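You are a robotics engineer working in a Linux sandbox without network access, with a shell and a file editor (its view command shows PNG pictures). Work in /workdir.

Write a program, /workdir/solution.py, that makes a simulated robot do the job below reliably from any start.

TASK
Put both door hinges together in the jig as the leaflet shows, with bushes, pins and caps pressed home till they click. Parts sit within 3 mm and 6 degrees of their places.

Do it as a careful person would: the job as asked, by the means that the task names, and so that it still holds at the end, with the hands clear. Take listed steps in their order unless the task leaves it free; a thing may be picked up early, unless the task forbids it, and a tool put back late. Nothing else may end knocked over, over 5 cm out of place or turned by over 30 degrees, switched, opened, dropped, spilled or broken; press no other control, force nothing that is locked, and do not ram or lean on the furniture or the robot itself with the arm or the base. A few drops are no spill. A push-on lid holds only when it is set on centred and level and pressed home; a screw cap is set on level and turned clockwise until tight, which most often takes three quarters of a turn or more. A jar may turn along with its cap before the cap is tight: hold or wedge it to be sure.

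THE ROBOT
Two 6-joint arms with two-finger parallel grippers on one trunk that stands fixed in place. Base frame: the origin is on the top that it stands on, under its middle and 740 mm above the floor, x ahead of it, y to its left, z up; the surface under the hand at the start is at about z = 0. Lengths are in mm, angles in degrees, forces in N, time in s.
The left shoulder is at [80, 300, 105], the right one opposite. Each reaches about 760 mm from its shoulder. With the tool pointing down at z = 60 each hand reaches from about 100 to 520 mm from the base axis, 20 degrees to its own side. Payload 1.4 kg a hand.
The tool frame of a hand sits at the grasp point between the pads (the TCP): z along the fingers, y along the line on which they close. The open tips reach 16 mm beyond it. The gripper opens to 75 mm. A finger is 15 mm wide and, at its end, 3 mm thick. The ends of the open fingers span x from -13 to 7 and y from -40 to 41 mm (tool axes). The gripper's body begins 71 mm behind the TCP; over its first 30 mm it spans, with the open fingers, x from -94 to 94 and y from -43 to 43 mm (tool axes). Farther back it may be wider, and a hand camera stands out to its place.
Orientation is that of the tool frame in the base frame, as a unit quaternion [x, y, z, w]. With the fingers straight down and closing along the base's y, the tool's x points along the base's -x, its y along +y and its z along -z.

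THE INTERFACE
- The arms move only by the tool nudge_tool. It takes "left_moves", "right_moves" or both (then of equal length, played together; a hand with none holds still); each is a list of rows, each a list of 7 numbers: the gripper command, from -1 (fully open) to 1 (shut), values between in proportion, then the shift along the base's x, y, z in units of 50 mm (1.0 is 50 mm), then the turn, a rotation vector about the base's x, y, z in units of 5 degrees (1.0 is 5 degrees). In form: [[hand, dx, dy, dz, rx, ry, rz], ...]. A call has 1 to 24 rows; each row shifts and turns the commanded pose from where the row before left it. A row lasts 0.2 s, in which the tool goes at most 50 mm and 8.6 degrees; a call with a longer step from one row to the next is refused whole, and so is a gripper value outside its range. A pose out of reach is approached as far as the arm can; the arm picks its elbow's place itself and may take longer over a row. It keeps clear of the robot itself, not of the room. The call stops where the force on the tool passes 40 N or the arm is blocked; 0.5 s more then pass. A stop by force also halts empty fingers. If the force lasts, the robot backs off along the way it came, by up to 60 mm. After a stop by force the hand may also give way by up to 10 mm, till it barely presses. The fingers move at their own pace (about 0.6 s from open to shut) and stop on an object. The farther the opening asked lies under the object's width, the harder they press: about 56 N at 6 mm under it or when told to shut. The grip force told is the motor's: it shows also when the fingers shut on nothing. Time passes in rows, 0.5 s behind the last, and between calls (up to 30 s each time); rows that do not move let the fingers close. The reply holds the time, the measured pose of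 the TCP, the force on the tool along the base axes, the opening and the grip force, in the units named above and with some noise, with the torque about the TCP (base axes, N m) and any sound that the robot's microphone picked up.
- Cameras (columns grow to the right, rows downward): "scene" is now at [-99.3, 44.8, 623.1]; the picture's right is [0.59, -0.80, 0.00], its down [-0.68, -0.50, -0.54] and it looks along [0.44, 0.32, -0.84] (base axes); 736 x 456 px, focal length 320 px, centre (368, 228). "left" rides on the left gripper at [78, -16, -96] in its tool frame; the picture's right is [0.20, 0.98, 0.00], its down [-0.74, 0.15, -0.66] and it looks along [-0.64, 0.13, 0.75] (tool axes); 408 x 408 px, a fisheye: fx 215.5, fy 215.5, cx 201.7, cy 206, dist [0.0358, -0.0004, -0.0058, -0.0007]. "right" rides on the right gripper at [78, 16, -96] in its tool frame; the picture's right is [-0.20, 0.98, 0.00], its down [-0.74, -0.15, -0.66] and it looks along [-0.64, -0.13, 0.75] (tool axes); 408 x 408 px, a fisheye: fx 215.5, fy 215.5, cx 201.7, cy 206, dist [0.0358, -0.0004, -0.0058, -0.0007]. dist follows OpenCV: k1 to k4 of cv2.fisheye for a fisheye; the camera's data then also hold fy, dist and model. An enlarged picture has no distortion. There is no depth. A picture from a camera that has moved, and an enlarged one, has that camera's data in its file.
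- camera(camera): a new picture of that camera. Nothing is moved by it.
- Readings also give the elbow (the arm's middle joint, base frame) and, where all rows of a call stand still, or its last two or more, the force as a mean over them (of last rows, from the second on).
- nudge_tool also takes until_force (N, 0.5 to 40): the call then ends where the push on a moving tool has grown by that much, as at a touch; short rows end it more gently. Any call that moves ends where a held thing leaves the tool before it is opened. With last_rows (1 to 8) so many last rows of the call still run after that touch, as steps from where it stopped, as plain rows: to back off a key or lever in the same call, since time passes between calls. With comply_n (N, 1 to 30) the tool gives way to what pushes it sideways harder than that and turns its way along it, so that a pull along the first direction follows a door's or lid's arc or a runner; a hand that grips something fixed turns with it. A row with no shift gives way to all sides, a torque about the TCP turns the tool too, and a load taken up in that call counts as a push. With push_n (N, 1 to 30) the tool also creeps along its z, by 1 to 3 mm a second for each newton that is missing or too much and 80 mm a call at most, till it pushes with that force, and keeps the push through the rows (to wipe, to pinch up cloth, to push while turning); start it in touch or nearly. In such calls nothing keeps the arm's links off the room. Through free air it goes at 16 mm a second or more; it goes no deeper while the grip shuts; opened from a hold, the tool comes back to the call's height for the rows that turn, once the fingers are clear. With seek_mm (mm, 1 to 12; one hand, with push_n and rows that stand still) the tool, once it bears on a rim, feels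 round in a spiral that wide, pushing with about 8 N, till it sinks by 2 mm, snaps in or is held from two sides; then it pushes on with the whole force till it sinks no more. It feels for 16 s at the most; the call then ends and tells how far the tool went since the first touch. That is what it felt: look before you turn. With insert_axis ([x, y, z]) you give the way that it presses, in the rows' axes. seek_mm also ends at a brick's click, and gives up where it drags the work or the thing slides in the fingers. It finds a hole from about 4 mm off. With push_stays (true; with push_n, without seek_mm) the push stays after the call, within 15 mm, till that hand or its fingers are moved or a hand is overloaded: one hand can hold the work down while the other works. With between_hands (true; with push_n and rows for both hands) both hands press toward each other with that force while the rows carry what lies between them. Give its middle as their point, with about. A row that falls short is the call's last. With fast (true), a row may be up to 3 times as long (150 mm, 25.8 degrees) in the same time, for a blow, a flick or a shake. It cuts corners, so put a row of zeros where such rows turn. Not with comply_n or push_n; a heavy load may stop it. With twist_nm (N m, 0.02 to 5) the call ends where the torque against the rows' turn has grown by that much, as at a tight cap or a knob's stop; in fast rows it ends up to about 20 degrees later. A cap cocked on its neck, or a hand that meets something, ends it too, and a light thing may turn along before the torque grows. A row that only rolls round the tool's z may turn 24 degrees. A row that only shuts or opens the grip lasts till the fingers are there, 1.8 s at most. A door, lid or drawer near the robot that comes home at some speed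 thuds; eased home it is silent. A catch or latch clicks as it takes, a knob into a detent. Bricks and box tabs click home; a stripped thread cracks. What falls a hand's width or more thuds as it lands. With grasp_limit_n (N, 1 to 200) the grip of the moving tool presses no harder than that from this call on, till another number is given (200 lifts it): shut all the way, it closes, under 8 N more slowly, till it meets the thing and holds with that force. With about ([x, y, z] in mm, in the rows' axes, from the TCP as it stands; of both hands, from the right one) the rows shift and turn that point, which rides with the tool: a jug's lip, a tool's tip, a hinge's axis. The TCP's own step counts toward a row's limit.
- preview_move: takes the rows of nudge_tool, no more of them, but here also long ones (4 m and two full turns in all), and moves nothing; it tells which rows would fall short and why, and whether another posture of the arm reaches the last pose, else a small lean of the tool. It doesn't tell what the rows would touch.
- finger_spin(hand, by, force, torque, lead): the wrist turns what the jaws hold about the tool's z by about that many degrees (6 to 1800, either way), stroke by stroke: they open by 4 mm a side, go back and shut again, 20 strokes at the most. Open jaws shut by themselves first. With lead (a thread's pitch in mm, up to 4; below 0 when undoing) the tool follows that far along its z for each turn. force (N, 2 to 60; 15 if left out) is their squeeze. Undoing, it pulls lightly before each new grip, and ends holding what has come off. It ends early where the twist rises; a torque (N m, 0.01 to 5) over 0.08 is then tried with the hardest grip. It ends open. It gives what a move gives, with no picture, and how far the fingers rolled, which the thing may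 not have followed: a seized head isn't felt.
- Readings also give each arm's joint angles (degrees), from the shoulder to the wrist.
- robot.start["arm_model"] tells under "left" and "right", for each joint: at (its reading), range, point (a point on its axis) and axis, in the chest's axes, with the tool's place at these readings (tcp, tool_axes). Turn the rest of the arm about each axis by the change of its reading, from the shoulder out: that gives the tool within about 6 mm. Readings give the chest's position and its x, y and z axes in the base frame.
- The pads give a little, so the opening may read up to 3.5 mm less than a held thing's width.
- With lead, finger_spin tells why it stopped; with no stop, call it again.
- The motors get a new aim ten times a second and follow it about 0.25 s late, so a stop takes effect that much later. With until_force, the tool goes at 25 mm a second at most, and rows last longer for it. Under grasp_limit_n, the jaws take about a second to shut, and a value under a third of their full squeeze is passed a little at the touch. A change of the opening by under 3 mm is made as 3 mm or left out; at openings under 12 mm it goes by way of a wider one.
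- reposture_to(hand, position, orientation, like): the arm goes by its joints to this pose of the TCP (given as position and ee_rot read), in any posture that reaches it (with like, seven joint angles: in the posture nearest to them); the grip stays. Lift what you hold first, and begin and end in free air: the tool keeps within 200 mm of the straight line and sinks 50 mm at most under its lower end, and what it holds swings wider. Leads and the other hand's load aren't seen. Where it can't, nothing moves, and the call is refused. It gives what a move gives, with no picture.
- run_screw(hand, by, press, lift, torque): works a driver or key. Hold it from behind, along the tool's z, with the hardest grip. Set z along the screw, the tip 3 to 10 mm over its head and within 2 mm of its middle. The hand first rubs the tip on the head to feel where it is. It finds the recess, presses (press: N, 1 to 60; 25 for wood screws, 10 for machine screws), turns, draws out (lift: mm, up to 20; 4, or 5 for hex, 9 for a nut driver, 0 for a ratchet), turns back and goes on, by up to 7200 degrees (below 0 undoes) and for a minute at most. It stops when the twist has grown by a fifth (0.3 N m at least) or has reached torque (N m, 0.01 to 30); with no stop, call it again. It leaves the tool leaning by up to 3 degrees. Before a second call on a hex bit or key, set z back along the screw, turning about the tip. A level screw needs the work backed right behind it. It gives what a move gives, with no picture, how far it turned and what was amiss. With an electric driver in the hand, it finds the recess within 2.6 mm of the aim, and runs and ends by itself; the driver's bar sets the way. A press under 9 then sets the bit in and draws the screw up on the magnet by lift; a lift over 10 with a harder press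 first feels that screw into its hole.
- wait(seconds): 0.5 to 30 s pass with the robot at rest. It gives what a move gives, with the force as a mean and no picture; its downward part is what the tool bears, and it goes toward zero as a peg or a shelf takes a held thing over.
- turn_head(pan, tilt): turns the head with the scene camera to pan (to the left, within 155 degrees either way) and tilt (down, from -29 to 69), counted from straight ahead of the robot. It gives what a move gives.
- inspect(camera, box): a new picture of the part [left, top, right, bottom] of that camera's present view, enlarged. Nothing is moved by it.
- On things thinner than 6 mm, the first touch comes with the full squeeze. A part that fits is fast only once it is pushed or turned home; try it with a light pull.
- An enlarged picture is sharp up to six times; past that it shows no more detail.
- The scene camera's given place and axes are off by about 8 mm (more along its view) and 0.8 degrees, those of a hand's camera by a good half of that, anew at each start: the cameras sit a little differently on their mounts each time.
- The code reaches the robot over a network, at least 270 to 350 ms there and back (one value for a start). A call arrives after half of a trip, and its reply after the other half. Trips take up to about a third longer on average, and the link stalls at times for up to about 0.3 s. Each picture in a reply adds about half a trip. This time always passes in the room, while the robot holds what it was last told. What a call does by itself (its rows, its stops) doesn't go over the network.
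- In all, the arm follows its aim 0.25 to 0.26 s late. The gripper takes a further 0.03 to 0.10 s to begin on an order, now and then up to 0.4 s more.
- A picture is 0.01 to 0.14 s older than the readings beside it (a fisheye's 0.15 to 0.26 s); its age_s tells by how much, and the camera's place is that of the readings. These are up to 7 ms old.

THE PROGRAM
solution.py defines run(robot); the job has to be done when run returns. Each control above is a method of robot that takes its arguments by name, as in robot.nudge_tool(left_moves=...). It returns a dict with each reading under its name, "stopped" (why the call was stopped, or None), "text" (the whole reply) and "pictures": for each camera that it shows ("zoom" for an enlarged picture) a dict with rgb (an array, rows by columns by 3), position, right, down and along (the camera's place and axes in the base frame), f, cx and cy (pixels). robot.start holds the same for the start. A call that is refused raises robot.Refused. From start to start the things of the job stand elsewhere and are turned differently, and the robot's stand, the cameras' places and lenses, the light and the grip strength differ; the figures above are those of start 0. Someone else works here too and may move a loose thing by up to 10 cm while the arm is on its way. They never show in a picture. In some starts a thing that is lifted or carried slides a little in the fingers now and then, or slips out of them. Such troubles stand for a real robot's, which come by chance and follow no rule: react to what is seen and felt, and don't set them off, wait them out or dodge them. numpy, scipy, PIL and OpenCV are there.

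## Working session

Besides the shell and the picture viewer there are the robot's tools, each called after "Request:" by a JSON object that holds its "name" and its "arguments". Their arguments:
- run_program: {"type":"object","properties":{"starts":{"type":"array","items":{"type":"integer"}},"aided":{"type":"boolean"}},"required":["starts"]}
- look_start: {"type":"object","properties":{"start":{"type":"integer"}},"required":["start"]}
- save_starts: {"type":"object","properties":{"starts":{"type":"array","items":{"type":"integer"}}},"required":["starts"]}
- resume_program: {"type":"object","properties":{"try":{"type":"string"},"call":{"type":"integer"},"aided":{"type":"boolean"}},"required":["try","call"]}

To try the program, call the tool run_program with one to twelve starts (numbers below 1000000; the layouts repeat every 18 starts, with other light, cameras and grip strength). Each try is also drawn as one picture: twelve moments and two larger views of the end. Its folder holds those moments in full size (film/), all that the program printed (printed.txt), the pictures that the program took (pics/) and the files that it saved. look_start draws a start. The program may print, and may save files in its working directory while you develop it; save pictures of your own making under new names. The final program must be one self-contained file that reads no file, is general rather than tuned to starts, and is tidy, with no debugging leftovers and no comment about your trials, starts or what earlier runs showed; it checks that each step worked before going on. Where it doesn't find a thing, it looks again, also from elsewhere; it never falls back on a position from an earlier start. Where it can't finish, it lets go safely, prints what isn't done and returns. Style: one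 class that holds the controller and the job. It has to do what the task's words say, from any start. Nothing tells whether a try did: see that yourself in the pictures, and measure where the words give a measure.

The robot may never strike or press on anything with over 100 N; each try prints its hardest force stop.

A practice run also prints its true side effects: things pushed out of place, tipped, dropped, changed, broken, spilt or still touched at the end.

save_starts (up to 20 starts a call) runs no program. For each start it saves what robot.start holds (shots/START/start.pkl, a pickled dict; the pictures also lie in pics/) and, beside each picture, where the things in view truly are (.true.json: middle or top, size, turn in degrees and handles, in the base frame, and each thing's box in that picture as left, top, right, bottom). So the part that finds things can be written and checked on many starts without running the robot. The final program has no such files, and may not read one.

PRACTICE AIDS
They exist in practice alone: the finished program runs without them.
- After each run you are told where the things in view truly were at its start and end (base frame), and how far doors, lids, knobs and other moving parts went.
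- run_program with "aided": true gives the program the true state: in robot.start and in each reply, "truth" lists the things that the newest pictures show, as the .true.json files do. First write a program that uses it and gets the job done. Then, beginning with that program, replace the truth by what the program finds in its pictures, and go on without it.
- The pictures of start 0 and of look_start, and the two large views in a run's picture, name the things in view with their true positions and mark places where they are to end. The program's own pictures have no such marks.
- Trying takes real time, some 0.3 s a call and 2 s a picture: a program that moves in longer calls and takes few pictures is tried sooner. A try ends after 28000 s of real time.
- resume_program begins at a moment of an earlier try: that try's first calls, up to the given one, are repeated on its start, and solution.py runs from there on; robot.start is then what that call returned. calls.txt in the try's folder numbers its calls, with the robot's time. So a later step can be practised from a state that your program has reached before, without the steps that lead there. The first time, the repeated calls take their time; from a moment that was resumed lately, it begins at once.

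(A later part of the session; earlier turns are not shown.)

```bash
cd /workdir; ls; wc -l src/* dev/*.py; cat mkx.sh; cat src/00_head.py src/10_maths.py src/15_arm.py
```

```text
base.py
dev
kin.py
mkx.sh
mont.py
pics
runs
shots
solution.py
src
start0
util.py
view
    9 src/00_head.py
   67 src/10_maths.py
  113 src/15_arm.py
   78 src/20_shapes.py
  104 src/25_models.py
  181 src/30_vision.py
  209 src/40_core.py
  109 src/42_plan.py
   30 dev/a_fric.py
   23 dev/a_fric2.py
   30 dev/a_kin.py
   30 dev/layouts.py
   62 dev/lib.py
   12 dev/m_body.py
   27 dev/m_fing.py
   15 dev/m_fork.py
   19 dev/m_jig.py
   26 dev/m_leaf.py
   18 dev/m_small.py
  131 dev/meas.py
   11 dev/mount.py
   26 dev/prev.py
   32 dev/prevfit.py
   37 dev/prevfit2.py
   38 dev/rec.py
   12 dev/show.py
   27 dev/simplan.py
   17 dev/t.py
   20 dev/why.py
   28 dev/x1.py
   24 dev/x_cal.py
   26 dev/xbase.py
   29 dev/xcore.py
 1620 total
#!/bin/bash
cd /workdir; for f in src/[0-3]*.py; do cat $f; echo; echo; done > solution.py; for f in src/4*.py; do cat $f; echo; done >> solution.py; cat dev/xcore.py dev/$1 dev/rec.py >> solution.py; python3 -c "
import time;t=time.time();exec(open('solution.py').read());print('ok',time.time()-t)"
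"""Assemble two door hinges in their jig."""
from functools import lru_cache
from types import SimpleNamespace

import cv2
import numpy as np
from scipy.optimize import least_squares
from scipy.spatial import ConvexHull
from scipy.spatial.transform import Rotation
# ------------------------------------------------------------------ geometry
X, Y, Z = np.eye(3)


def rot(v):
    """Rotation matrix of a rotation vector in degrees."""
    return cv2.Rodrigues(np.radians(np.asarray(v, float)))[0]


def rotvec(R):
    return np.degrees(Rotation.from_matrix(R[:3, :3]).as_rotvec())


def frame(p=(0, 0, 0), R=None):
    T = np.eye(4)
    T[:3, 3] = p
    if R is not None:
        T[:3, :3] = R
    return T


def flat(x, y, z=0.0, yaw=0.0):
    return frame((x, y, z), rot(Z * yaw))


def inv(T):
    return frame(-T[:3, :3].T @ T[:3, 3], T[:3, :3].T)


def apply(T, P):
    return np.asarray(P, float) @ T[:3, :3].T + T[:3, 3]


def shifted(T, d):
    return frame(T[:3, 3] + d, T[:3, :3])


def yaw_of(T):
    return np.degrees(np.arctan2(T[1, 0] - T[0, 1], T[0, 0] + T[1, 1]))


def tilt_of(T):
    return np.degrees(np.arccos(np.clip(T[2, 2], -1, 1)))


def twist(T):
    """A small displacement as six numbers: shift in mm, turn in degrees."""
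    return np.r_[T[:3, 3], rotvec(T)]


def screw(d):
    return frame(d[:3], rot(d[3:]))


def carry(T):
    """The matrix that takes a small displacement from the axes of T into those that T is given in."""
    R = T[:3, :3]
    return np.block([[R, np.radians(np.cross(T[:3, 3], R.T).T)], [0 * R, R]])


def norm(v, axis=-1):
    return np.linalg.norm(v, axis=axis)


def unit(v):
    v = np.asarray(v, float)
    return v / (norm(v)[..., None] + 1e-12)
# ------------------------------------------------------------------- the arm
SIDE = {"left": 1, "right": -1}
DOWN = np.diag([-1.0, 1.0, -1.0])
FLANGE = frame((166.3, 0, -44), [[0, 0, 1], [0, 1, 0], [-1, 0, 0]])
LINKS = [((0, 0, 0), 2), ((20, 0, 0), 1), ((0, 0, 264), 1), ((245, 0, 60), 1), ((74, 0, 0), 2), ((0, 0, 0), 0)]
MOUNT = {"left": screw(np.array([78.1, -16.2, -95.5, -34.34, -27.95, 74.72])),
         "right": screw(np.array([78.1, 16.1, -96.2, -29.50, -36.25, 96.81]))}
FRICTION = np.array([0.20, 0.45, 0.48, 0.40, 0.44, 0.40])  # degrees by which a moving joint trails its aim
PLAY = np.array([0.16, 0.04, 0.02, 0.05, 0.08, 0.03])  # degrees by which a link trails its motor
SLACK = np.array([0.10, 0.08, 0.10, 0.20, 0.25, 0.15])  # joint errors that change from posture to posture
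MAST = [((0, 0, -20), (0, 0, 13), 60), ((41, 0, 0), (-174, 0, 600), 20)]  # rods: two ends and a radius


def foot(hand):
    return np.array([60.0, 300.0 * SIDE[hand], 105.0])


def chain(hand, joints):
    """The frames of the six links and of the tool, for one posture or for many."""
    angles = np.radians(joints)
    T, frames = frame(foot(hand)), []
    for k, (offset, axis) in enumerate(LINKS):
        step = np.tile(frame(offset), angles.shape[:-1] + (1, 1))
        i, j = (axis + 1) % 3, (axis + 2) % 3
        step[..., i, i] = step[..., j, j] = np.cos(angles[..., k])
        step[..., j, i] = np.sin(angles[..., k])
        step[..., i, j] = -step[..., j, i]
        T = T @ step
        frames.append(T)
    return frames + [T @ FLANGE]


def forward(hand, joints):
    return chain(hand, joints)[-1]


def backward(hand, tool):
    """The joint angles for one tool pose or for many; beyond its reach the elbow comes out past its stop."""
    wrist = tool @ inv(FLANGE)
    x, y, z = np.moveaxis(wrist[..., :3, 3] - foot(hand), -1, 0)
    turn = np.arctan2(y, x)
    c, s = np.cos(turn)[..., None], np.sin(turn)[..., None]
    out, across = c * wrist[..., 0, :] + s * wrist[..., 1, :], c * wrist[..., 1, :] - s * wrist[..., 0, :]
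    pitch = np.arctan2(-wrist[..., 2, 0], out[..., 0])
    r, z = np.hypot(x, y) - 20 - 74 * np.cos(pitch), z + 74 * np.sin(pitch)
    cosine = (264 ** 2 + r * r + z * z - 245 ** 2 - 60 ** 2) / (2 * 264 * np.hypot(r, z))
    upper = np.arctan2(r, z) - np.arccos(np.clip(cosine, -1, 1))
    lower = np.arctan2(60, 245) - np.arctan2(z - 264 * np.cos(upper), r - 264 * np.sin(upper))
    return np.degrees(np.stack([turn, upper, np.where(cosine < 0.995, lower - upper, -3), pitch - lower,
                                np.arcsin(np.clip(across[..., 0], -1, 1)), np.arctan2(-across[..., 2], across[..., 1])], -1))


def joint_room(hand, joints):
    """How many degrees the joints have left before the nearest stop."""
    low = [-173 if hand == "left" else -148, -88, -88, -88, -88, -118]
    high = [148 if hand == "left" else 173, 118, 85, 88, 88, 118]
    return np.minimum(joints - low, high - joints).min(-1)


def joint_axes(frames):
    """What one degree of each joint does to the tool, as displacements in the base frame."""
    return np.array([carry(T)[:, 3 + axis] for T, (_, axis) in zip(frames, LINKS)]).T


def wrist_sag(hand, joints):
    """How far the hand's weight bends the wrist joints, in degrees."""
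    frames = chain(hand, joints)
    weight = apply(frames[5], (45, 0, -10))
    return np.array([give * np.cross(weight - T[:3, 3], -Z) @ T[:3, axis]
                     for give, T, (_, axis) in zip((0, 0, 0, 0.008, 0.011, 0), frames, LINKS)])


def pointing(yaw=0.0, pitch=0.0):
    """Tool axes: fingers down, turned by yaw, their tips swung away from the camera by pitch."""
    return rot(Z * yaw) @ rot(-Y * pitch) @ DOWN


def arm_balls(hand, opening):
    """Balls that cover an arm, as rows of link, x, y, z, radius."""
    w = opening / 2
    finger = [(0, 1, 12, 7), (6, 7, -29, 5), (-15, 4, -3, 6), (-37, 7, -18, 7), (-56, 9, -42, 10), (1, 13, -65, 15),
              (-40, 13, -68, 16), (-79, 15, -73, 21)]
    return np.array([(6, x, s * (y + w), z, r) for x, y, z, r in finger for s in (-1, 1)]
                    + [(6, x, s * 33, -86, 15) for x in (-7, -40, -70) for s in (-1, 1)]
                    + [(6, -44, 0, -125, 32), (6, 86, -19.5 * SIDE[hand], -112, 15), (6, 40, -10 * SIDE[hand], -118, 6),
                       (4, 0, 0, 40, 38), (3, 0, 0, 0, 38), (3, 54, 0, 0, 34)]
                    + [(2, x, 0, 60, 30) for x in (50, 100, 150, 200)] + [(2, 0, 0, 0, 44), (2, 10, 0, 45, 40)]
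                    + [(1, 0, 0, z, 34) for z in (0, 55, 110, 165, 215)] + [(0, 0, 0, z, 40) for z in (-90, -45)], float)


def place_balls(frames, balls):
    T = np.stack(frames, -3)[..., balls[:, 0].astype(int), :, :]
    return (T[..., :3, :3] @ balls[:, 1:4, None])[..., 0] + T[..., :3, 3]


def rod_distance(P, a, b):
    """The distances of points from the line between a and b."""
    d = np.subtract(b, a)
    t = np.clip(((P - a) * d).sum(-1) / (d * d).sum(-1), 0, 1)
    return norm(P - a - t[..., None] * d)


def own_room(hand, joints, opening):
    """How many mm the arm keeps from its own base and upper arm, and from the head's mast."""
    frames, balls = chain(hand, joints), arm_balls(hand, opening)
    P, radius = place_balls(frames, balls), balls[:, 4]
    room = np.min([(rod_distance(P, a, b) - r - radius).min(-1) for a, b, r in MAST], axis=0)
    low = balls[:, 0] == 6
    for link, a, b, r in ((0, (0, 0, -105), (0, 0, -35), 39), (0, (25, -10, 5), (25, 10, 5), 41.5),
                          (1, (-17, 0, 0), (-17, 0, 264), 55.5)):
        a, b = (frames[link][..., None, :3, :] @ np.r_[end, 1] for end in (a, b))
        room = np.minimum(room, (rod_distance(P[..., low, :], a, b) - r - radius[low]).min(-1))
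    return room
```

```bash
cd /workdir; cat src/20_shapes.py src/25_models.py
```

```text
# -------------------------------------------------------------------- shapes
def solid(points, look, radius=0.0, spacing=2.5):
    """A convex piece: its bounding planes and points along its edges."""
    points = np.asarray(points, float)
    hull = ConvexHull(points)
    normals = hull.equations[:, :3]
    rows = []
    for i, (corners, others) in enumerate(zip(hull.simplices, hull.neighbors)):
        for k, j in enumerate(others):
            if j < i or normals[i] @ normals[j] > 0.99999:
                continue
            a, b = points[np.delete(corners, k)]
            length = norm(b - a)
            count = max(1, int(length / spacing))
            rows += [np.r_[a + (b - a) * (n + 0.5) / count, (b - a) / length, normals[i], normals[j], radius]
                     for n in range(count)]
    planes = np.unique(hull.equations.round(6), axis=0)
    return SimpleNamespace(planes=planes, edges=np.array(rows), look=look, points=points)


def slab(outline, z0, z1, look, radius=0.0, spacing=2.5):
    return solid([(x, y, z) for x, y in outline for z in (z0, z1)], look, radius, spacing)


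def block(xs, ys, zs, look, radius=0.0, spacing=2.5):
    return slab([(x, y) for x in xs for y in ys], *zs, look, radius, spacing)


def turned(profile, look, radius=0.0, at=(0, 0), spacing=1.5):
    """A convex body of revolution about z, from its (r, z) profile."""
    a = np.arange(36) * np.pi / 18
    return solid([(at[0] + 1.002 * r * np.cos(t), at[1] + 1.002 * r * np.sin(t), z) for r, z in profile for t in a],
                 look, radius, spacing)


def rim(centre, r, normal, look):
    """The rim of a hole in a face with the given outward normal."""
    u = unit(np.cross(normal, [0.6, 0.8, 0.0] if normal[2] else Z))
    v = np.cross(normal, u)
    a = np.linspace(0, 2 * np.pi, int(4 * r), endpoint=False)
    rows = [np.r_[np.add(centre, r * (np.cos(t) * u + np.sin(t) * v)), np.cos(t) * v - np.sin(t) * u, normal, normal, -1]
            for t in a]
    return SimpleNamespace(planes=None, edges=np.array(rows), look=look, points=np.array([centre], float))


def shape(pieces):
    """Join pieces that touch; edges that lie flush with or inside another piece drop out."""
    solids = [p for p in pieces if p.planes is not None]
    rows = np.vstack([p.edges for p in pieces])
    looks = np.concatenate([[p.look] * len(p.edges) for p in pieces])
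    P, T, A, B, radius = rows[:, :3], rows[:, 3:6], rows[:, 6:9], rows[:, 9:12], rows[:, 12]
    owner = np.concatenate([[n] * len(p.edges) for n, p in enumerate(pieces)])
    filled = np.zeros((3, len(P)), bool)
    for n, piece in enumerate(pieces):
        if piece.planes is not None:
            for k, (a, b) in enumerate(((1, -1), (-1, 1), (1, 1))):
                Q = P + 0.3 * unit(a * A + b * B)
                filled[k] |= (owner != n) & ((Q @ piece.planes[:, :3].T + piece.planes[:, 3]).max(1) < -0.01)
    hole = radius < 0
    sharp = (A * B).sum(1) < 0.85
    count = filled.sum(0)
    keep = hole | (count == 0) | (sharp & (count == 2) & filled[2])
    radius = np.where(hole | (count > 0), 0, radius)
    points = np.vstack([p.points for p in pieces])
    return SimpleNamespace(solids=solids, P=P[keep], T=T[keep], A=A[keep], B=B[keep], radius=radius[keep],
                           hole=hole[keep], sharp=(sharp | hole)[keep], inner=(count > 0)[keep] & ~hole[keep],
                           look=looks[keep], low=points.min(0), high=points.max(0))


def crossed(solids, P, D, margin):
    """Which of the segments from P to P + D pass through one of the solids, grown by the margin."""
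    hit = np.zeros(len(P), bool)
    for piece in solids:
        a = P @ piece.planes[:, :3].T + (piece.planes[:, 3] - margin)
        b = D @ piece.planes[:, :3].T
        t = -a / np.where(np.abs(b) < 1e-9, 1e-9, b)
        hit |= np.where(b < -1e-9, t, 0).max(1).clip(0) < np.where(b < -1e-9, 1, t).min(1).clip(None, 1)
    return hit
# ------------------------------------------------------- the parts' own shapes
STATIONS = (-60.0, 60.0)
PLATE_TOP, BOARD_TOP = 10.0, 22.0


def jig_shape():
    pad = PLATE_TOP + 4.8
    pieces = [block((-125, 125), (-88.6, 89.4), (0, PLATE_TOP), "steel", 1.0, 8)]
    for x in STATIONS:
        pieces += [block((x - 37.9, x + 37.9), (30, 76.7), (PLATE_TOP, pad), "yellow"),
                   block((x - 37.3, x + 37.3), (68.3, 76.2), (pad, pad + 18), "yellow", 0.3)]
        for s in (-1, 1):
            pieces += [block((x + s * 9.1, x + s * 37.3), (52.1, 60), (pad, pad + 18), "yellow", 0.3),
                       block((x + s * 15.8, x + s * 22.7), (-54.2, 30), (PLATE_TOP, pad), "yellow", 0.3)]
    return shape(pieces)


def body_shape():
    return shape([turned([(12.9, 0), (12.9, 30)], "steel", 0.3), block((-7.3, 7.3), (9, 45.9), (0, 29.7), "steel"),
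                  block((-29.1, 29.1), (45.9, 52), (0, 44.1), "steel"), rim((0, 0, 30), 8.2, Z, "steel")]
                 + [rim((x, y, 31.3), 4.45, n, "steel") for x in (-19.4, 19.4) for y, n in ((45.9, -Y), (52, Y))])


def fork_shape():
    lug = [(s * (7.2 + 7.8 * np.cos(a)), 6.2 + 7.8 * np.sin(a)) for s in (-1, 1) for a in np.linspace(0, np.pi / 2, 5)]
    lug += [(-15, -45.3), (15, -45.3)]
    return shape([slab(lug, 0, 4.9, "dark", 0.5), slab(lug, 39.1, 44, "dark", 0.5),
                  block((-15, 15), (-50, -45.3), (0, 44), "dark", 0.5),
                  turned([(4, 44), (4, 64.4), (3.4, 65)], "steel", at=(0, -28.1), spacing=2.0)]
                 + [block((s * 15, s * 29), (-50, -45.3), (8.3, 44), "dark", 0.5) for s in (-1, 1)]
                 + [rim((0, 0, z), 6.1, Z, "dark") for z in (4.9, 44)]
                 + [rim((x, y, 26.4), 4.4, n, "dark") for x in (-21, 21) for y, n in ((-50, -Y), (-45.3, Y))])


HOUSING = [block((-94, 22), (-60, 60), (-100, -70), "dark")]


@lru_cache(maxsize=None)
def finger_shape(opening):
    sections = [(15.0, (-7.8, 6.2), (-0.55, 1.85)), (-12.9, (-31.7, 7.2), (0.55, 6.5)), (-51.0, (-64.3, 8.5), (2.0, 21.6))]
    pieces = []
    for s in (-1, 1):
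        tip, knee, root = ([(x, s * (opening / 2 + y), z) for x in xs for y in ys] for z, xs, ys in sections)
        pieces += [solid(tip + knee, "dark", 0.6, 1.0), solid(knee + root, "dark", 0.6, 6.0)]
    model = shape(pieces)
    model.sharp[:] = False
    model.solids += HOUSING
    return model


SHAPES = {
    "jig": jig_shape(),
    "board": shape([block((-105, 105), (-75, 75), (0, BOARD_TOP), "steel", 1.0, 6)]),
    "leaflet": shape([solid([(x, y, z) for x in (-210, 210) for y, z in ((-96, 0), (96, 0), (0, 265))], "steel", 0, 12)]),
    "body": body_shape(),
    "fork": fork_shape(),
    "bush": shape([turned([(6.65, 0), (6.95, 0.3), (6.95, 26.2)], "brass"), turned([(10.92, 26.2), (10.92, 28.4)], "brass", 0.3),
                   rim((0, 0, 28.4), 6.0, Z, "brass")]),
    "pin": shape([turned([(4.0, 0), (5.0, 1.5), (5.0, 43.5)], "steel"),
                  turned([(8.85, 43.5), (8.85, 52.5), (7.4, 54)], "steel")]),
    "roller": shape([turned([(11.9, 0), (11.9, 12.1)], "blue", 0.4), rim((0, 0, 12.1), 5.05, Z, "blue")]),
    "cap": shape([turned([(7.9, 0), (8.0, 11.8)], "red", 0.3)]),
}


def kind_of(name):
    return name.split()[0]


def corners(low, high):
    return np.array([(x, y, z) for x in (low[0], high[0]) for y in (low[1], high[1]) for z in (low[2], high[2])], float)


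def gap_to(model, P):
    """How far points in the model's frame lie outside it; beyond 20 mm, how far outside its box."""
    gap = norm(np.maximum(np.maximum(model.low - P, P - model.high), 0))
    near = gap < 20
    if near.any():
        gap[near] = np.min([(P[near] @ piece.planes[:, :3].T + piece.planes[:, 3]).max(1) for piece in model.solids], axis=0)
    return gap


def finger_balls(opening):
    """Points on the fingers' outsides, fine enough to tell what they would touch among the parts."""
    rows = []
    for z, ys in ((15.5, (0, 2)), (9, (0, 3)), (2, (0, 4)), (-6, (0, 5.5)), (-14, (0, 7)), (-26, (1, 12)), (-40, (1, 17))):
        xs = np.linspace(6.5 + (15 - z) * 0.035, -8 - (15 - z) * 0.86, 4 if z > -10 else 6)
        rows += [(6, x, s * (opening / 2 + y), z, 0) for x in xs for y in ys for s in (-1, 1)]
    return np.array(rows)


# Where a part is pinched: the point between the pads, the line they close on (None: any line across a round part),
# the part's width there, and how much less such a grip is liked.
PINCHES = {
    "body": [((0, 29, 23), 0, 14.6, 0), ((0, 22, 24), 0, 14.6, 1), ((0, 35, 26.5), 0, 14.6, 2), ((0, 49, 38.5), 90, 6.1, 4),
             ((0, 0, 20), None, 25.8, 8)],
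    "fork": [((0, -24, 39), 0, 30, 0), ((0, -17, 39), 0, 30, 1), ((0, -28.1, 55), None, 8, 8)],
    "bush": [((0, 0, 27.3), None, 22, 0)],
    "pin": [((0, 0, 51), None, 18, 0)],
    "roller": [((0, 0, 9), None, 24, 0)],
    "cap": [((0, 0, 8.5), None, 16, 0)],
}
PAD = np.array([-1.5, 0, 9.0])  # that point in the tool frame
ROUND = ("bush", "pin", "roller", "cap")
```

```bash
cd /workdir; cat src/30_vision.py src/40_core.py
```

```text
# -------------------------------------------------------------------- vision
def ramp(v, low, high):
    return np.clip((v - low) / (high - low), 0, 1)


def likeness(rgb, look):
    """How much each pixel looks like the material, from 0 to 1."""
    r, g, b = np.moveaxis(np.asarray(rgb, np.float32), -1, 0)
    top = np.maximum(np.maximum(r, g), b) + 6
    if look in ("yellow", "brass"):
        low = 0.25 if look == "yellow" else 0.12
        return ramp((np.minimum(r, 1.25 * g) - b) / top, low, 2 * low) * ramp((r - g) / top, -0.25, -0.1)
    if look == "blue":
        return ramp((b - r) / top, 0.2, 0.4) * ramp((b - g) / top, 0.05, 0.15)
    if look == "red":
        return ramp((r - np.maximum(g, b)) / top, 0.2, 0.4)
    if look == "bench":
        return ramp((g - r) / top, 0.1, 0.22) * ramp((g - b) / top, -0.02, 0.04)
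    if look == "dark":
        return (1 - ramp(top, 130, 190)) * (1 - ramp(top - np.minimum(np.minimum(r, g), b), 24, 40))
    return np.ones_like(r)


COLOURED = ("yellow", "brass", "blue", "red")


def view_of(picture):
    """A picture ready for measuring; its pose is the camera's, as the robot reads it."""
    u, _, v = np.linalg.svd(np.array([picture["right"], picture["down"], picture["along"]], float).T)
    rgb = cv2.GaussianBlur(np.asarray(picture["rgb"], np.float32), (0, 0), 0.8)
    return SimpleNamespace(rgb=rgb, tone=16 * np.sqrt(rgb), f=float(picture["f"]), pose=frame(picture["position"], u @ v),
                           centre=np.array([picture["cx"], picture["cy"]], float) - 0.5, maps={})


def project(view, P):
    return view.centre + view.f * P[..., :2] / np.maximum(P[..., 2:], 1.0)


def outline(view, model, pose, others=()):
    """The model's edge points that the camera sees, with the picture's normals there.

    pose is the model's frame in the camera's; others are (model, pose) pairs that may hide it."""
    eye = inv(pose)[:3, 3]
    ray = unit(eye - model.P)
    a, b = (ray * model.A).sum(1), (ray * model.B).sum(1)
    border = (a * b < 0) & ~model.inner
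    uv = project(view, apply(pose, model.P))
    keep = (border | (model.sharp & (np.maximum(a, b) > 0.08))) & (apply(pose, model.P)[:, 2] > 20)
    keep &= (uv > 3).all(1) & (uv < np.array(view.rgb.shape[1::-1]) - 4).all(1)
    i = np.flatnonzero(keep)
    i = i[~crossed(model.solids, model.P[i], eye - model.P[i], -0.15)]
    for other, at in others:
        to_other = inv(at) @ pose
        P = apply(to_other, model.P[i])
        i = i[~crossed(other.solids, P, inv(at)[:3, 3] - P, 0.8)]
    P, T, A, B, ray, border = model.P[i], model.T[i], model.A[i], model.B[i], ray[i], border[i]
    out = unit(np.cross(T, ray))
    out *= np.where((out * (A + B)).sum(1) < 0, -1, 1)[:, None]
    bulge = np.where(border[:, None], out, unit(A + B))
    P = P + model.radius[i, None] * (bulge - (A + B) / (1 + (A * B).sum(1))[:, None])
    uv = project(view, apply(pose, P))
    along = unit(project(view, apply(pose, P + 0.1 * T)) - uv)
    normal = along[:, ::-1] * [1, -1]
    normal *= np.sign(((project(view, apply(pose, P + 0.1 * out)) - uv) * normal).sum(1) + 1e-12)[:, None]
    look = model.look[i]
    alone = np.zeros(len(i), bool)
    for name in set(look) & set(COLOURED):
        k = np.flatnonzero((look == name) & ~model.hole[i])
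        Q = model.P[i[k]] + 0.6 * out[k]
        alone[k] = ~crossed([s for s in model.solids if s.look == name], Q + 60 * ray[k], -260 * ray[k], 0)
    weight = np.where(alone, 1.0, np.where(border, 0.8, np.where(model.inner[i], 0.35, 0.55)))
    return SimpleNamespace(P=P, uv=uv, normal=normal, look=look, alone=alone, hole=model.hole[i], weight=weight)


def edge_peaks(view, line, reach, count=3):
    """For each outline point, the strongest steps of colour along its normal: offsets in pixels and strengths."""
    steps = np.arange(-reach - 3, reach + 3.1, 0.5)
    at = line.uv[:, None] + steps[:, None] * line.normal[:, None]
    tone = 0
    for k in (-1.5, 0, 1.5):
        q = (at + k * line.normal[:, None, ::-1] * [1, -1]).astype(np.float32)
        tone = tone + cv2.remap(view.tone, q[..., 0], q[..., 1], cv2.INTER_LINEAR, borderMode=cv2.BORDER_REPLICATE) / 3
    slope = norm(tone[:, 2:] - tone[:, :-2])
    left, mid, right = slope[:, 3:-5], slope[:, 4:-4], slope[:, 5:-3]
    strength = np.where((mid >= left) & (mid > right), mid.clip(1.0) - 1.0, 0)
    strength = strength / (strength + 8)
    for name in set(line.look):
        k = (line.look == name) & ~line.hole
        like = likeness((tone[k] / 16) ** 2, name)
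        inside, outside = like[:, :-10], like[:, 10:]
        if name in COLOURED:
            inside = inside * np.where(line.alone[k, None], (inside - outside).clip(0) ** 0.5, outside)
        strength[k] *= 0.03 + 0.97 * inside
    offset = steps[5:-5] + 0.25 * (left - right) / np.minimum(left - 2 * mid + right, -1e-6) * (strength > 0)
    best = np.argsort(-strength, axis=1)[:, :count]
    return np.take_along_axis(offset, best, 1), np.take_along_axis(strength, best, 1)


def refine(view, model, pose, prior, sigma, others=(), reaches=(8, 4, 2)):
    """Pull the model onto the picture's edges. sigma says how far it may lie from the prior, in its own axes.

    Returns the pose, the share of the outline found, and the information that the picture gave."""
    inverse = np.diag(1 / np.asarray(sigma, float) ** 2) if np.ndim(sigma) == 1 else np.linalg.inv(sigma)
    found, support, information = 0.0, 0.0, np.zeros((6, 6))
    for reach in reaches:
        line = outline(view, model, pose, others)
        if len(line.P) < 8:
            return SimpleNamespace(pose=pose, found=0.0, support=0.0, information=np.zeros((6, 6)), count=0)
        offset, strength = edge_peaks(view, line, reach)
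        trust = line.weight * min(1.0, 60 / len(line.P)) ** 0.5
        for spread in np.linspace(0.7, 0.3, 4) * reach:
            C = apply(pose, line.P)
            miss = offset - ((project(view, C) - line.uv) * line.normal).sum(1)[:, None]
            vote = strength * np.exp(-0.5 * (miss / spread) ** 2)
            error = (vote * miss).sum(1) / (vote.sum(1) + 1e-9)
            w = trust * vote.max(1) / max(0.35, 0.3 * spread) ** 2
            g = np.c_[line.normal, -(line.normal * C[:, :2]).sum(1) / C[:, 2]] * (view.f / C[:, 2:]) @ pose[:3, :3]
            J = np.c_[g, np.radians(np.cross(line.P, g))]
            information = (J.T * w) @ J
            pull = inverse @ twist(inv(prior) @ pose)
            pose = pose @ screw(np.linalg.solve(information + inverse, J.T @ (w * error) - pull))
        hit = (np.minimum(strength / 0.3, 1) * np.exp(-0.5 * (miss / 0.8) ** 2)).max(1)
        found = (hit @ line.weight) / line.weight.sum()
        support = (hit * strength.max(1) ** 0.5) @ line.weight
    return SimpleNamespace(pose=pose, found=found, support=support, information=information, count=len(line.P))


def edge_maps(view, look):
    """Half-size maps of edge strength for eight directions."""
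    if look not in view.maps:
        image = 120 * likeness(view.rgb, look)[..., None] if look in COLOURED else view.tone
        image = cv2.resize(image, None, fx=0.5, fy=0.5, interpolation=cv2.INTER_AREA)
        gx, gy = (np.atleast_3d(cv2.Sobel(image, -1, *d)) / 8 for d in ((1, 0), (0, 1)))
        size = [norm(gx * np.cos(a) + gy * np.sin(a)) for a in np.arange(8) * np.pi / 8]
        maps = [(size[k] - size[k - 4]) / (size[k] + 5) for k in range(8)]
        view.maps[look] = [cv2.GaussianBlur(np.maximum(m, 0.4 * m).astype(np.float32), (0, 0), 1.3) for m in maps]
    return view.maps[look]


def slide(view, model, pose, reach, others=()):
    """Shift the model across the picture, by up to reach mm, to where its outline fits best."""
    line = outline(view, model, pose, others)
    if len(line.P) < 8:
        return 0.0, pose
    depth = apply(pose, line.P)[:, 2].mean()
    n = int(np.clip(reach * view.f / depth / 2, 2, 110))
    look = max(set(line.look), key=lambda name: (name in COLOURED, (line.look == name).sum()))
    use = np.flatnonzero(line.alone & (line.look == look) if look in COLOURED else line.weight > 0.4)
    use = use[::len(use) // 200 + 1]
    maps = [np.pad(m, n + 2) for m in edge_maps(view, look)]
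    turn = np.round(np.arctan2(line.normal[:, 1], line.normal[:, 0]) * 8 / np.pi).astype(int) % 8
    total = np.zeros((2 * n + 1, 2 * n + 1), np.float32)
    for (u, v), k in zip(np.round(line.uv[use] / 2 - 0.25).astype(int) + 2, turn[use]):
        total += maps[k][v:v + 2 * n + 1, u:u + 2 * n + 1]
    grid = np.arange(-n, n + 1) / n
    total *= 1 - 0.15 * (grid[:, None] ** 2 + grid ** 2)
    v, u = np.unravel_index(total.argmax(), total.shape)
    return total[v, u] / max(len(use), 1), shifted(pose, np.array([u - n, v - n, 0]) * 2 * depth / view.f)


def locate(view, model, prior, sigma, others=(), tries=8, keep=3):
    """Find the model near the prior: slide it from a number of guesses, then refine the best of them."""
    spread = np.diag(np.asarray(sigma, float) ** 2) if np.ndim(sigma) == 1 else sigma
    reach = 2.5 * np.sqrt(np.diag(spread)[:3].max())
    rng = np.random.default_rng(0)
    middle = (model.low + model.high) / 2
    guesses = []
    for k in range(tries):
        pose = prior @ screw((k > 0) * rng.multivariate_normal(np.zeros(6), spread))
        was, now = apply(prior, middle), apply(pose, middle)
        guesses.append(slide(view, model, shifted(pose, was * now[2] / was[2] - now), reach, others))
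    guesses.sort(key=lambda guess: -guess[0])
    fits = [refine(view, model, pose, prior, spread, others) for pose in [prior] + [g[1] for g in guesses[:keep]]]
    inverse = np.linalg.inv(spread)

    def merit(fit):
        d = twist(inv(prior) @ fit.pose)
        return fit.support * np.exp(-0.006 * d @ inverse @ d)

    best = max(fits, key=merit)
    return refine(view, model, best.pose, prior, spread, others, reaches=(3, 2))
class HingeAssembly:
    """Keeps a running estimate of the robot and the parts, moves the arms, and works through the leaflet."""

    def __init__(self, robot):
        self.robot = robot
        self.nodes = {}
        self.cov = np.zeros((0, 0))
        self.state = robot.start
        self.sounds = []
        self.arms = {}
        for hand in SIDE:
            tool = self.reading(hand)
            self.arms[hand] = SimpleNamespace(aim=tool, joints=backward(hand, tool), lag=np.zeros(6), opening=75.0, holds=None)
            self.declare(hand + " offsets", None, np.zeros(6), (1.2, 0.8, 1.2, 2.5, 2.5, 3.0))
            self.declare(hand + " slack", None, np.zeros(6), SLACK)
            self.declare(hand + " camera", hand, MOUNT[hand], (4, 4, 4, 0.35, 0.35, 0.35))
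        self.head, self.wall = np.eye(4), None
        self.declare("scene camera", "head", np.eye(4), (5, 5, 8, 0.6, 0.6, 0.6))

    # ---------------------------------------------------------- the estimate
    def declare(self, name, parent, value, sigma):
        """Start the estimate of a pose in its parent's frame (or of six joint errors) afresh."""
        if name not in self.nodes:
            self.nodes[name] = SimpleNamespace(slot=slice(len(self.cov), len(self.cov) + 6))
            self.cov = np.pad(self.cov, (0, 6))
        node = self.nodes[name]
        node.parent, node.value = parent, value
        self.cov[node.slot] = self.cov[:, node.slot] = 0
        self.loosen(name, sigma)

    def loosen(self, name, sigma):
        slot = self.nodes[name].slot
        self.cov[slot, slot] += np.diag(np.asarray(sigma, float) ** 2)

    def joint_errors(self, hand, joints):
        return self.nodes[hand + " offsets"].value + self.nodes[hand + " slack"].value + wrist_sag(hand, joints)

    def true_joints(self, hand):
        arm = self.arms[hand]
        return arm.joints + self.joint_errors(hand, arm.joints) - arm.lag

    def trace(self, name):
        """The pose in the base frame, and how it depends on everything that is estimated."""
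        J = np.zeros((6, len(self.cov)))
        if name in (None, "head"):
            return (self.head if name else np.eye(4)), J
        if name in SIDE:
            frames = chain(name, self.true_joints(name))
            J[:, self.nodes[name + " offsets"].slot] = J[:, self.nodes[name + " slack"].slot] = joint_axes(frames)
            return frames[-1], J
        node = self.nodes[name]
        T, J = self.trace(node.parent)
        T = T @ node.value
        J[:, node.slot] += carry(T)
        return T, J

    def pose(self, name, within=None):
        return inv(self.trace(within)[0]) @ self.trace(name)[0]

    def relation(self, name, within):
        (T, J), (W, K) = self.trace(name), self.trace(within)
        return inv(W) @ T, carry(inv(T)) @ (J - K)

    def learn(self, J, spread, step, information):
        """Pass a correction of one relative pose on to everything that it depends on."""
        gain = self.cov @ J.T @ np.linalg.inv(spread)
        self.cov -= gain @ (spread - np.linalg.inv(np.linalg.inv(spread) + information)) @ gain.T
        self.cov = (self.cov + self.cov.T) / 2
        change = gain @ step
        for node in self.nodes.values():
            node.value = node.value + change[node.slot] if node.value.ndim == 1 else node.value @ screw(change[node.slot])

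    def hand_over(self, name, parent, sigma):
        """From now on the thing moves with another parent."""
        node = self.nodes[name]
        node.value, J = self.relation(name, parent)
        node.parent = parent
        A = np.eye(len(self.cov))
        A[node.slot] = J
        self.cov = A @ self.cov @ A.T
        self.loosen(name, sigma)

    # --------------------------------------------------------------- looking
    def things(self):
        return [name for name in self.nodes if kind_of(name) in SHAPES]

    def model(self, name):
        if name in SIDE:
            return finger_shape(round(2 * self.state[name + "_gripper_width"]) / 2)
        return SHAPES[kind_of(name)]

    def bounds(self, name, margin=0.0):
        model = self.model(name)
        low, high = ((-25, model.low[1] + 12, -20), (10, model.high[1] - 12, 16)) if name in SIDE else (model.low, model.high)
        return apply(self.pose(name), corners(np.subtract(low, margin), np.add(high, margin)))

    def picture(self, hand, points):
        """An enlarged picture of the hand's camera that takes in the points."""
        P = apply(inv(self.pose(hand + " camera")), points)
        lens = self.robot.start["pictures"][hand]
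        angle = np.arctan2(norm(P[:, :2]), P[:, 2]).clip(0, 0.95)
        uv = (lens["cx"], lens["cy"]) + lens["f"] * (angle * (1 + lens["dist"][0] * angle ** 2))[:, None] * unit(P[:, :2])
        size = lens["rgb"].shape[0]
        half = np.clip(np.ptp(uv, axis=0).max() / 2, size / 11, size / 2.3)
        middle = np.clip((uv.min(0) + uv.max(0)) / 2, half, size - half)
        reply = self.robot.inspect(camera=hand, box=[int(v) for v in np.r_[middle - half, middle + half]])
        view = view_of(reply["pictures"]["zoom"])
        view.camera = hand + " camera"
        return view

    def observe(self, view, name, least=0.45):
        """Find the thing in the picture near where it is expected, and learn from it. Tells whether it was found."""
        prior, J = self.relation(name, view.camera)
        model = self.model(name)
        ray = inv(prior)[:3, 3] - (model.low + model.high) / 2
        spread = J @ self.cov @ J.T + np.diag([0.01, 0.01, 0.01, 0.01, 0.01, 0.01])
        spread[:3, :3] += np.outer(ray, ray) * (0.002 if name == "jig" else 0.006) ** 2
        others = [(self.model(n), self.pose(n, view.camera)) for n in self.things() + [view.camera.split()[0]]
                  if n not in (name, "scene", "board")]
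        vague = np.sqrt(np.diag(spread)[:3].max()) * view.f / norm(ray)
        fit = locate(view, model, prior, spread, others, tries=int(np.clip(vague / 2, 1, 10)), keep=1 + 2 * (vague > 8))
        step = twist(inv(prior) @ fit.pose)
        surprise = step @ np.linalg.solve(spread, step)
        self.trail("observe", view, name, prior, fit, surprise, others)
        if fit.found < least or fit.count < 15 or surprise > 60:
            return False
        self.learn(J, spread, step, fit.information)
        return True

    def trail(self, *what):
        pass

    # ---------------------------------------------------------------- moving
    def reading(self, hand):
        return frame(self.state[hand + "_position"], Rotation.from_quat(self.state[hand + "_ee_rot"]).as_matrix())

    def take_in(self, reply):
        """Note a reply's readings, and what the joints' motion does to their play and their errors."""
        self.state = reply
        self.sounds += [str(v) for k, v in reply.items() if "sound" in k or "hear" in k]
        for hand, arm in self.arms.items():
            joints = backward(hand, self.reading(hand))
            moved = joints - arm.joints
            arm.joints, arm.lag = joints, np.clip(arm.lag + moved * (np.abs(moved) > 0.1), -PLAY, PLAY)
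            slack = self.nodes[hand + " slack"]
            keep = np.exp(-(np.abs(moved).clip(0.1, 1.5) - 0.1) / 4 - np.abs(moved).max() / 40)
            slack.value = slack.value * keep
            self.cov[slack.slot] *= keep[:, None]
            self.cov[:, slack.slot] *= keep
            self.loosen(hand + " slack", SLACK * np.sqrt(1 - keep ** 2))

    def rows_to(self, hand, aims):
        arm, rows = self.arms[hand], []
        for aim in aims:
            shift, turn = aim[:3, 3] - arm.aim[:3, 3], rotvec(aim @ inv(arm.aim))
            count = int(max(norm(shift) / 49, norm(turn) / 8.4)) + 1
            rows += [[float(v) for v in np.r_[1 - arm.opening / 37.5, shift / 50 / count, turn / 5 / count]]] * count
            arm.aim = aim
        return rows

    def send(self, hand, aims, **options):
        """Play the aims as rows. Tells why they were cut short, or None."""
        rows = self.rows_to(hand, aims)
        for first in range(0, len(rows), 24):
            self.take_in(self.robot.nudge_tool(**{hand + "_moves": rows[first:first + 24]}, **options))
            trouble = self.state["stopped"] or next((str(v) for k, v in self.state.items() if "reach" in k), None)
            if trouble:
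                self.arms[hand].aim = self.reading(hand)
                return trouble
        return None

    def follow(self, hand, postures, **options):
        """Go through the true joint postures, aiming ahead of each by what friction and play take away."""
        arm, last, aims = self.arms[hand], self.true_joints(hand), []
        errors, lag = self.joint_errors(hand, postures[-1]), arm.lag
        for posture in postures:
            way = np.clip((posture - last) / 0.08, -1, 1)
            lag = np.clip(lag + 2 * PLAY * way, -PLAY, PLAY)
            aims.append(forward(hand, posture - errors + lag + FRICTION * way))
            last = posture
        return self.send(hand, aims, **options)

    def line(self, hand, goal, pace=30.0, **options):
        """Take the tool straight to the true pose, by pace mm a row."""
        start = self.pose(hand)
        shift, turn = goal[:3, 3] - start[:3, 3], rotvec(goal @ inv(start))
        count = int(max(norm(shift) / pace, norm(turn) / 6)) + 1
        postures = [backward(hand, frame(start[:3, 3] + shift * t, rot(turn * t) @ start[:3, :3]))
                    for t in np.arange(1, count + 1) / count]
        if joint_room(hand, np.array(postures) - self.joint_errors(hand, postures[-1])).min() < -0.5:
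            return "out of reach"
        return self.follow(hand, postures, **options)

    def swing(self, hand, goals):
        """Take the arm through the true postures by its joints, slowing down at the end."""
        postures, last = [], self.true_joints(hand)
        for goal in goals:
            a, b = forward(hand, last), forward(hand, goal)
            count = int(max(np.abs(goal - last).max() / 7, norm(a[:3, 3] - b[:3, 3]) / 36, norm(rotvec(b @ inv(a))) / 7)) + 1
            postures += [last + (goal - last) * t for t in np.arange(1, count + 1) / count]
            last = goal
        if len(postures) > 1:
            postures.insert(-1, 0.75 * postures[-1] + 0.25 * postures[-2])
        return self.follow(hand, postures)

    def grip(self, hand, opening, **options):
        arm = self.arms[hand]
        arm.opening = float(np.clip(opening, 0, 75))
        return self.send(hand, [arm.aim], **options)
```

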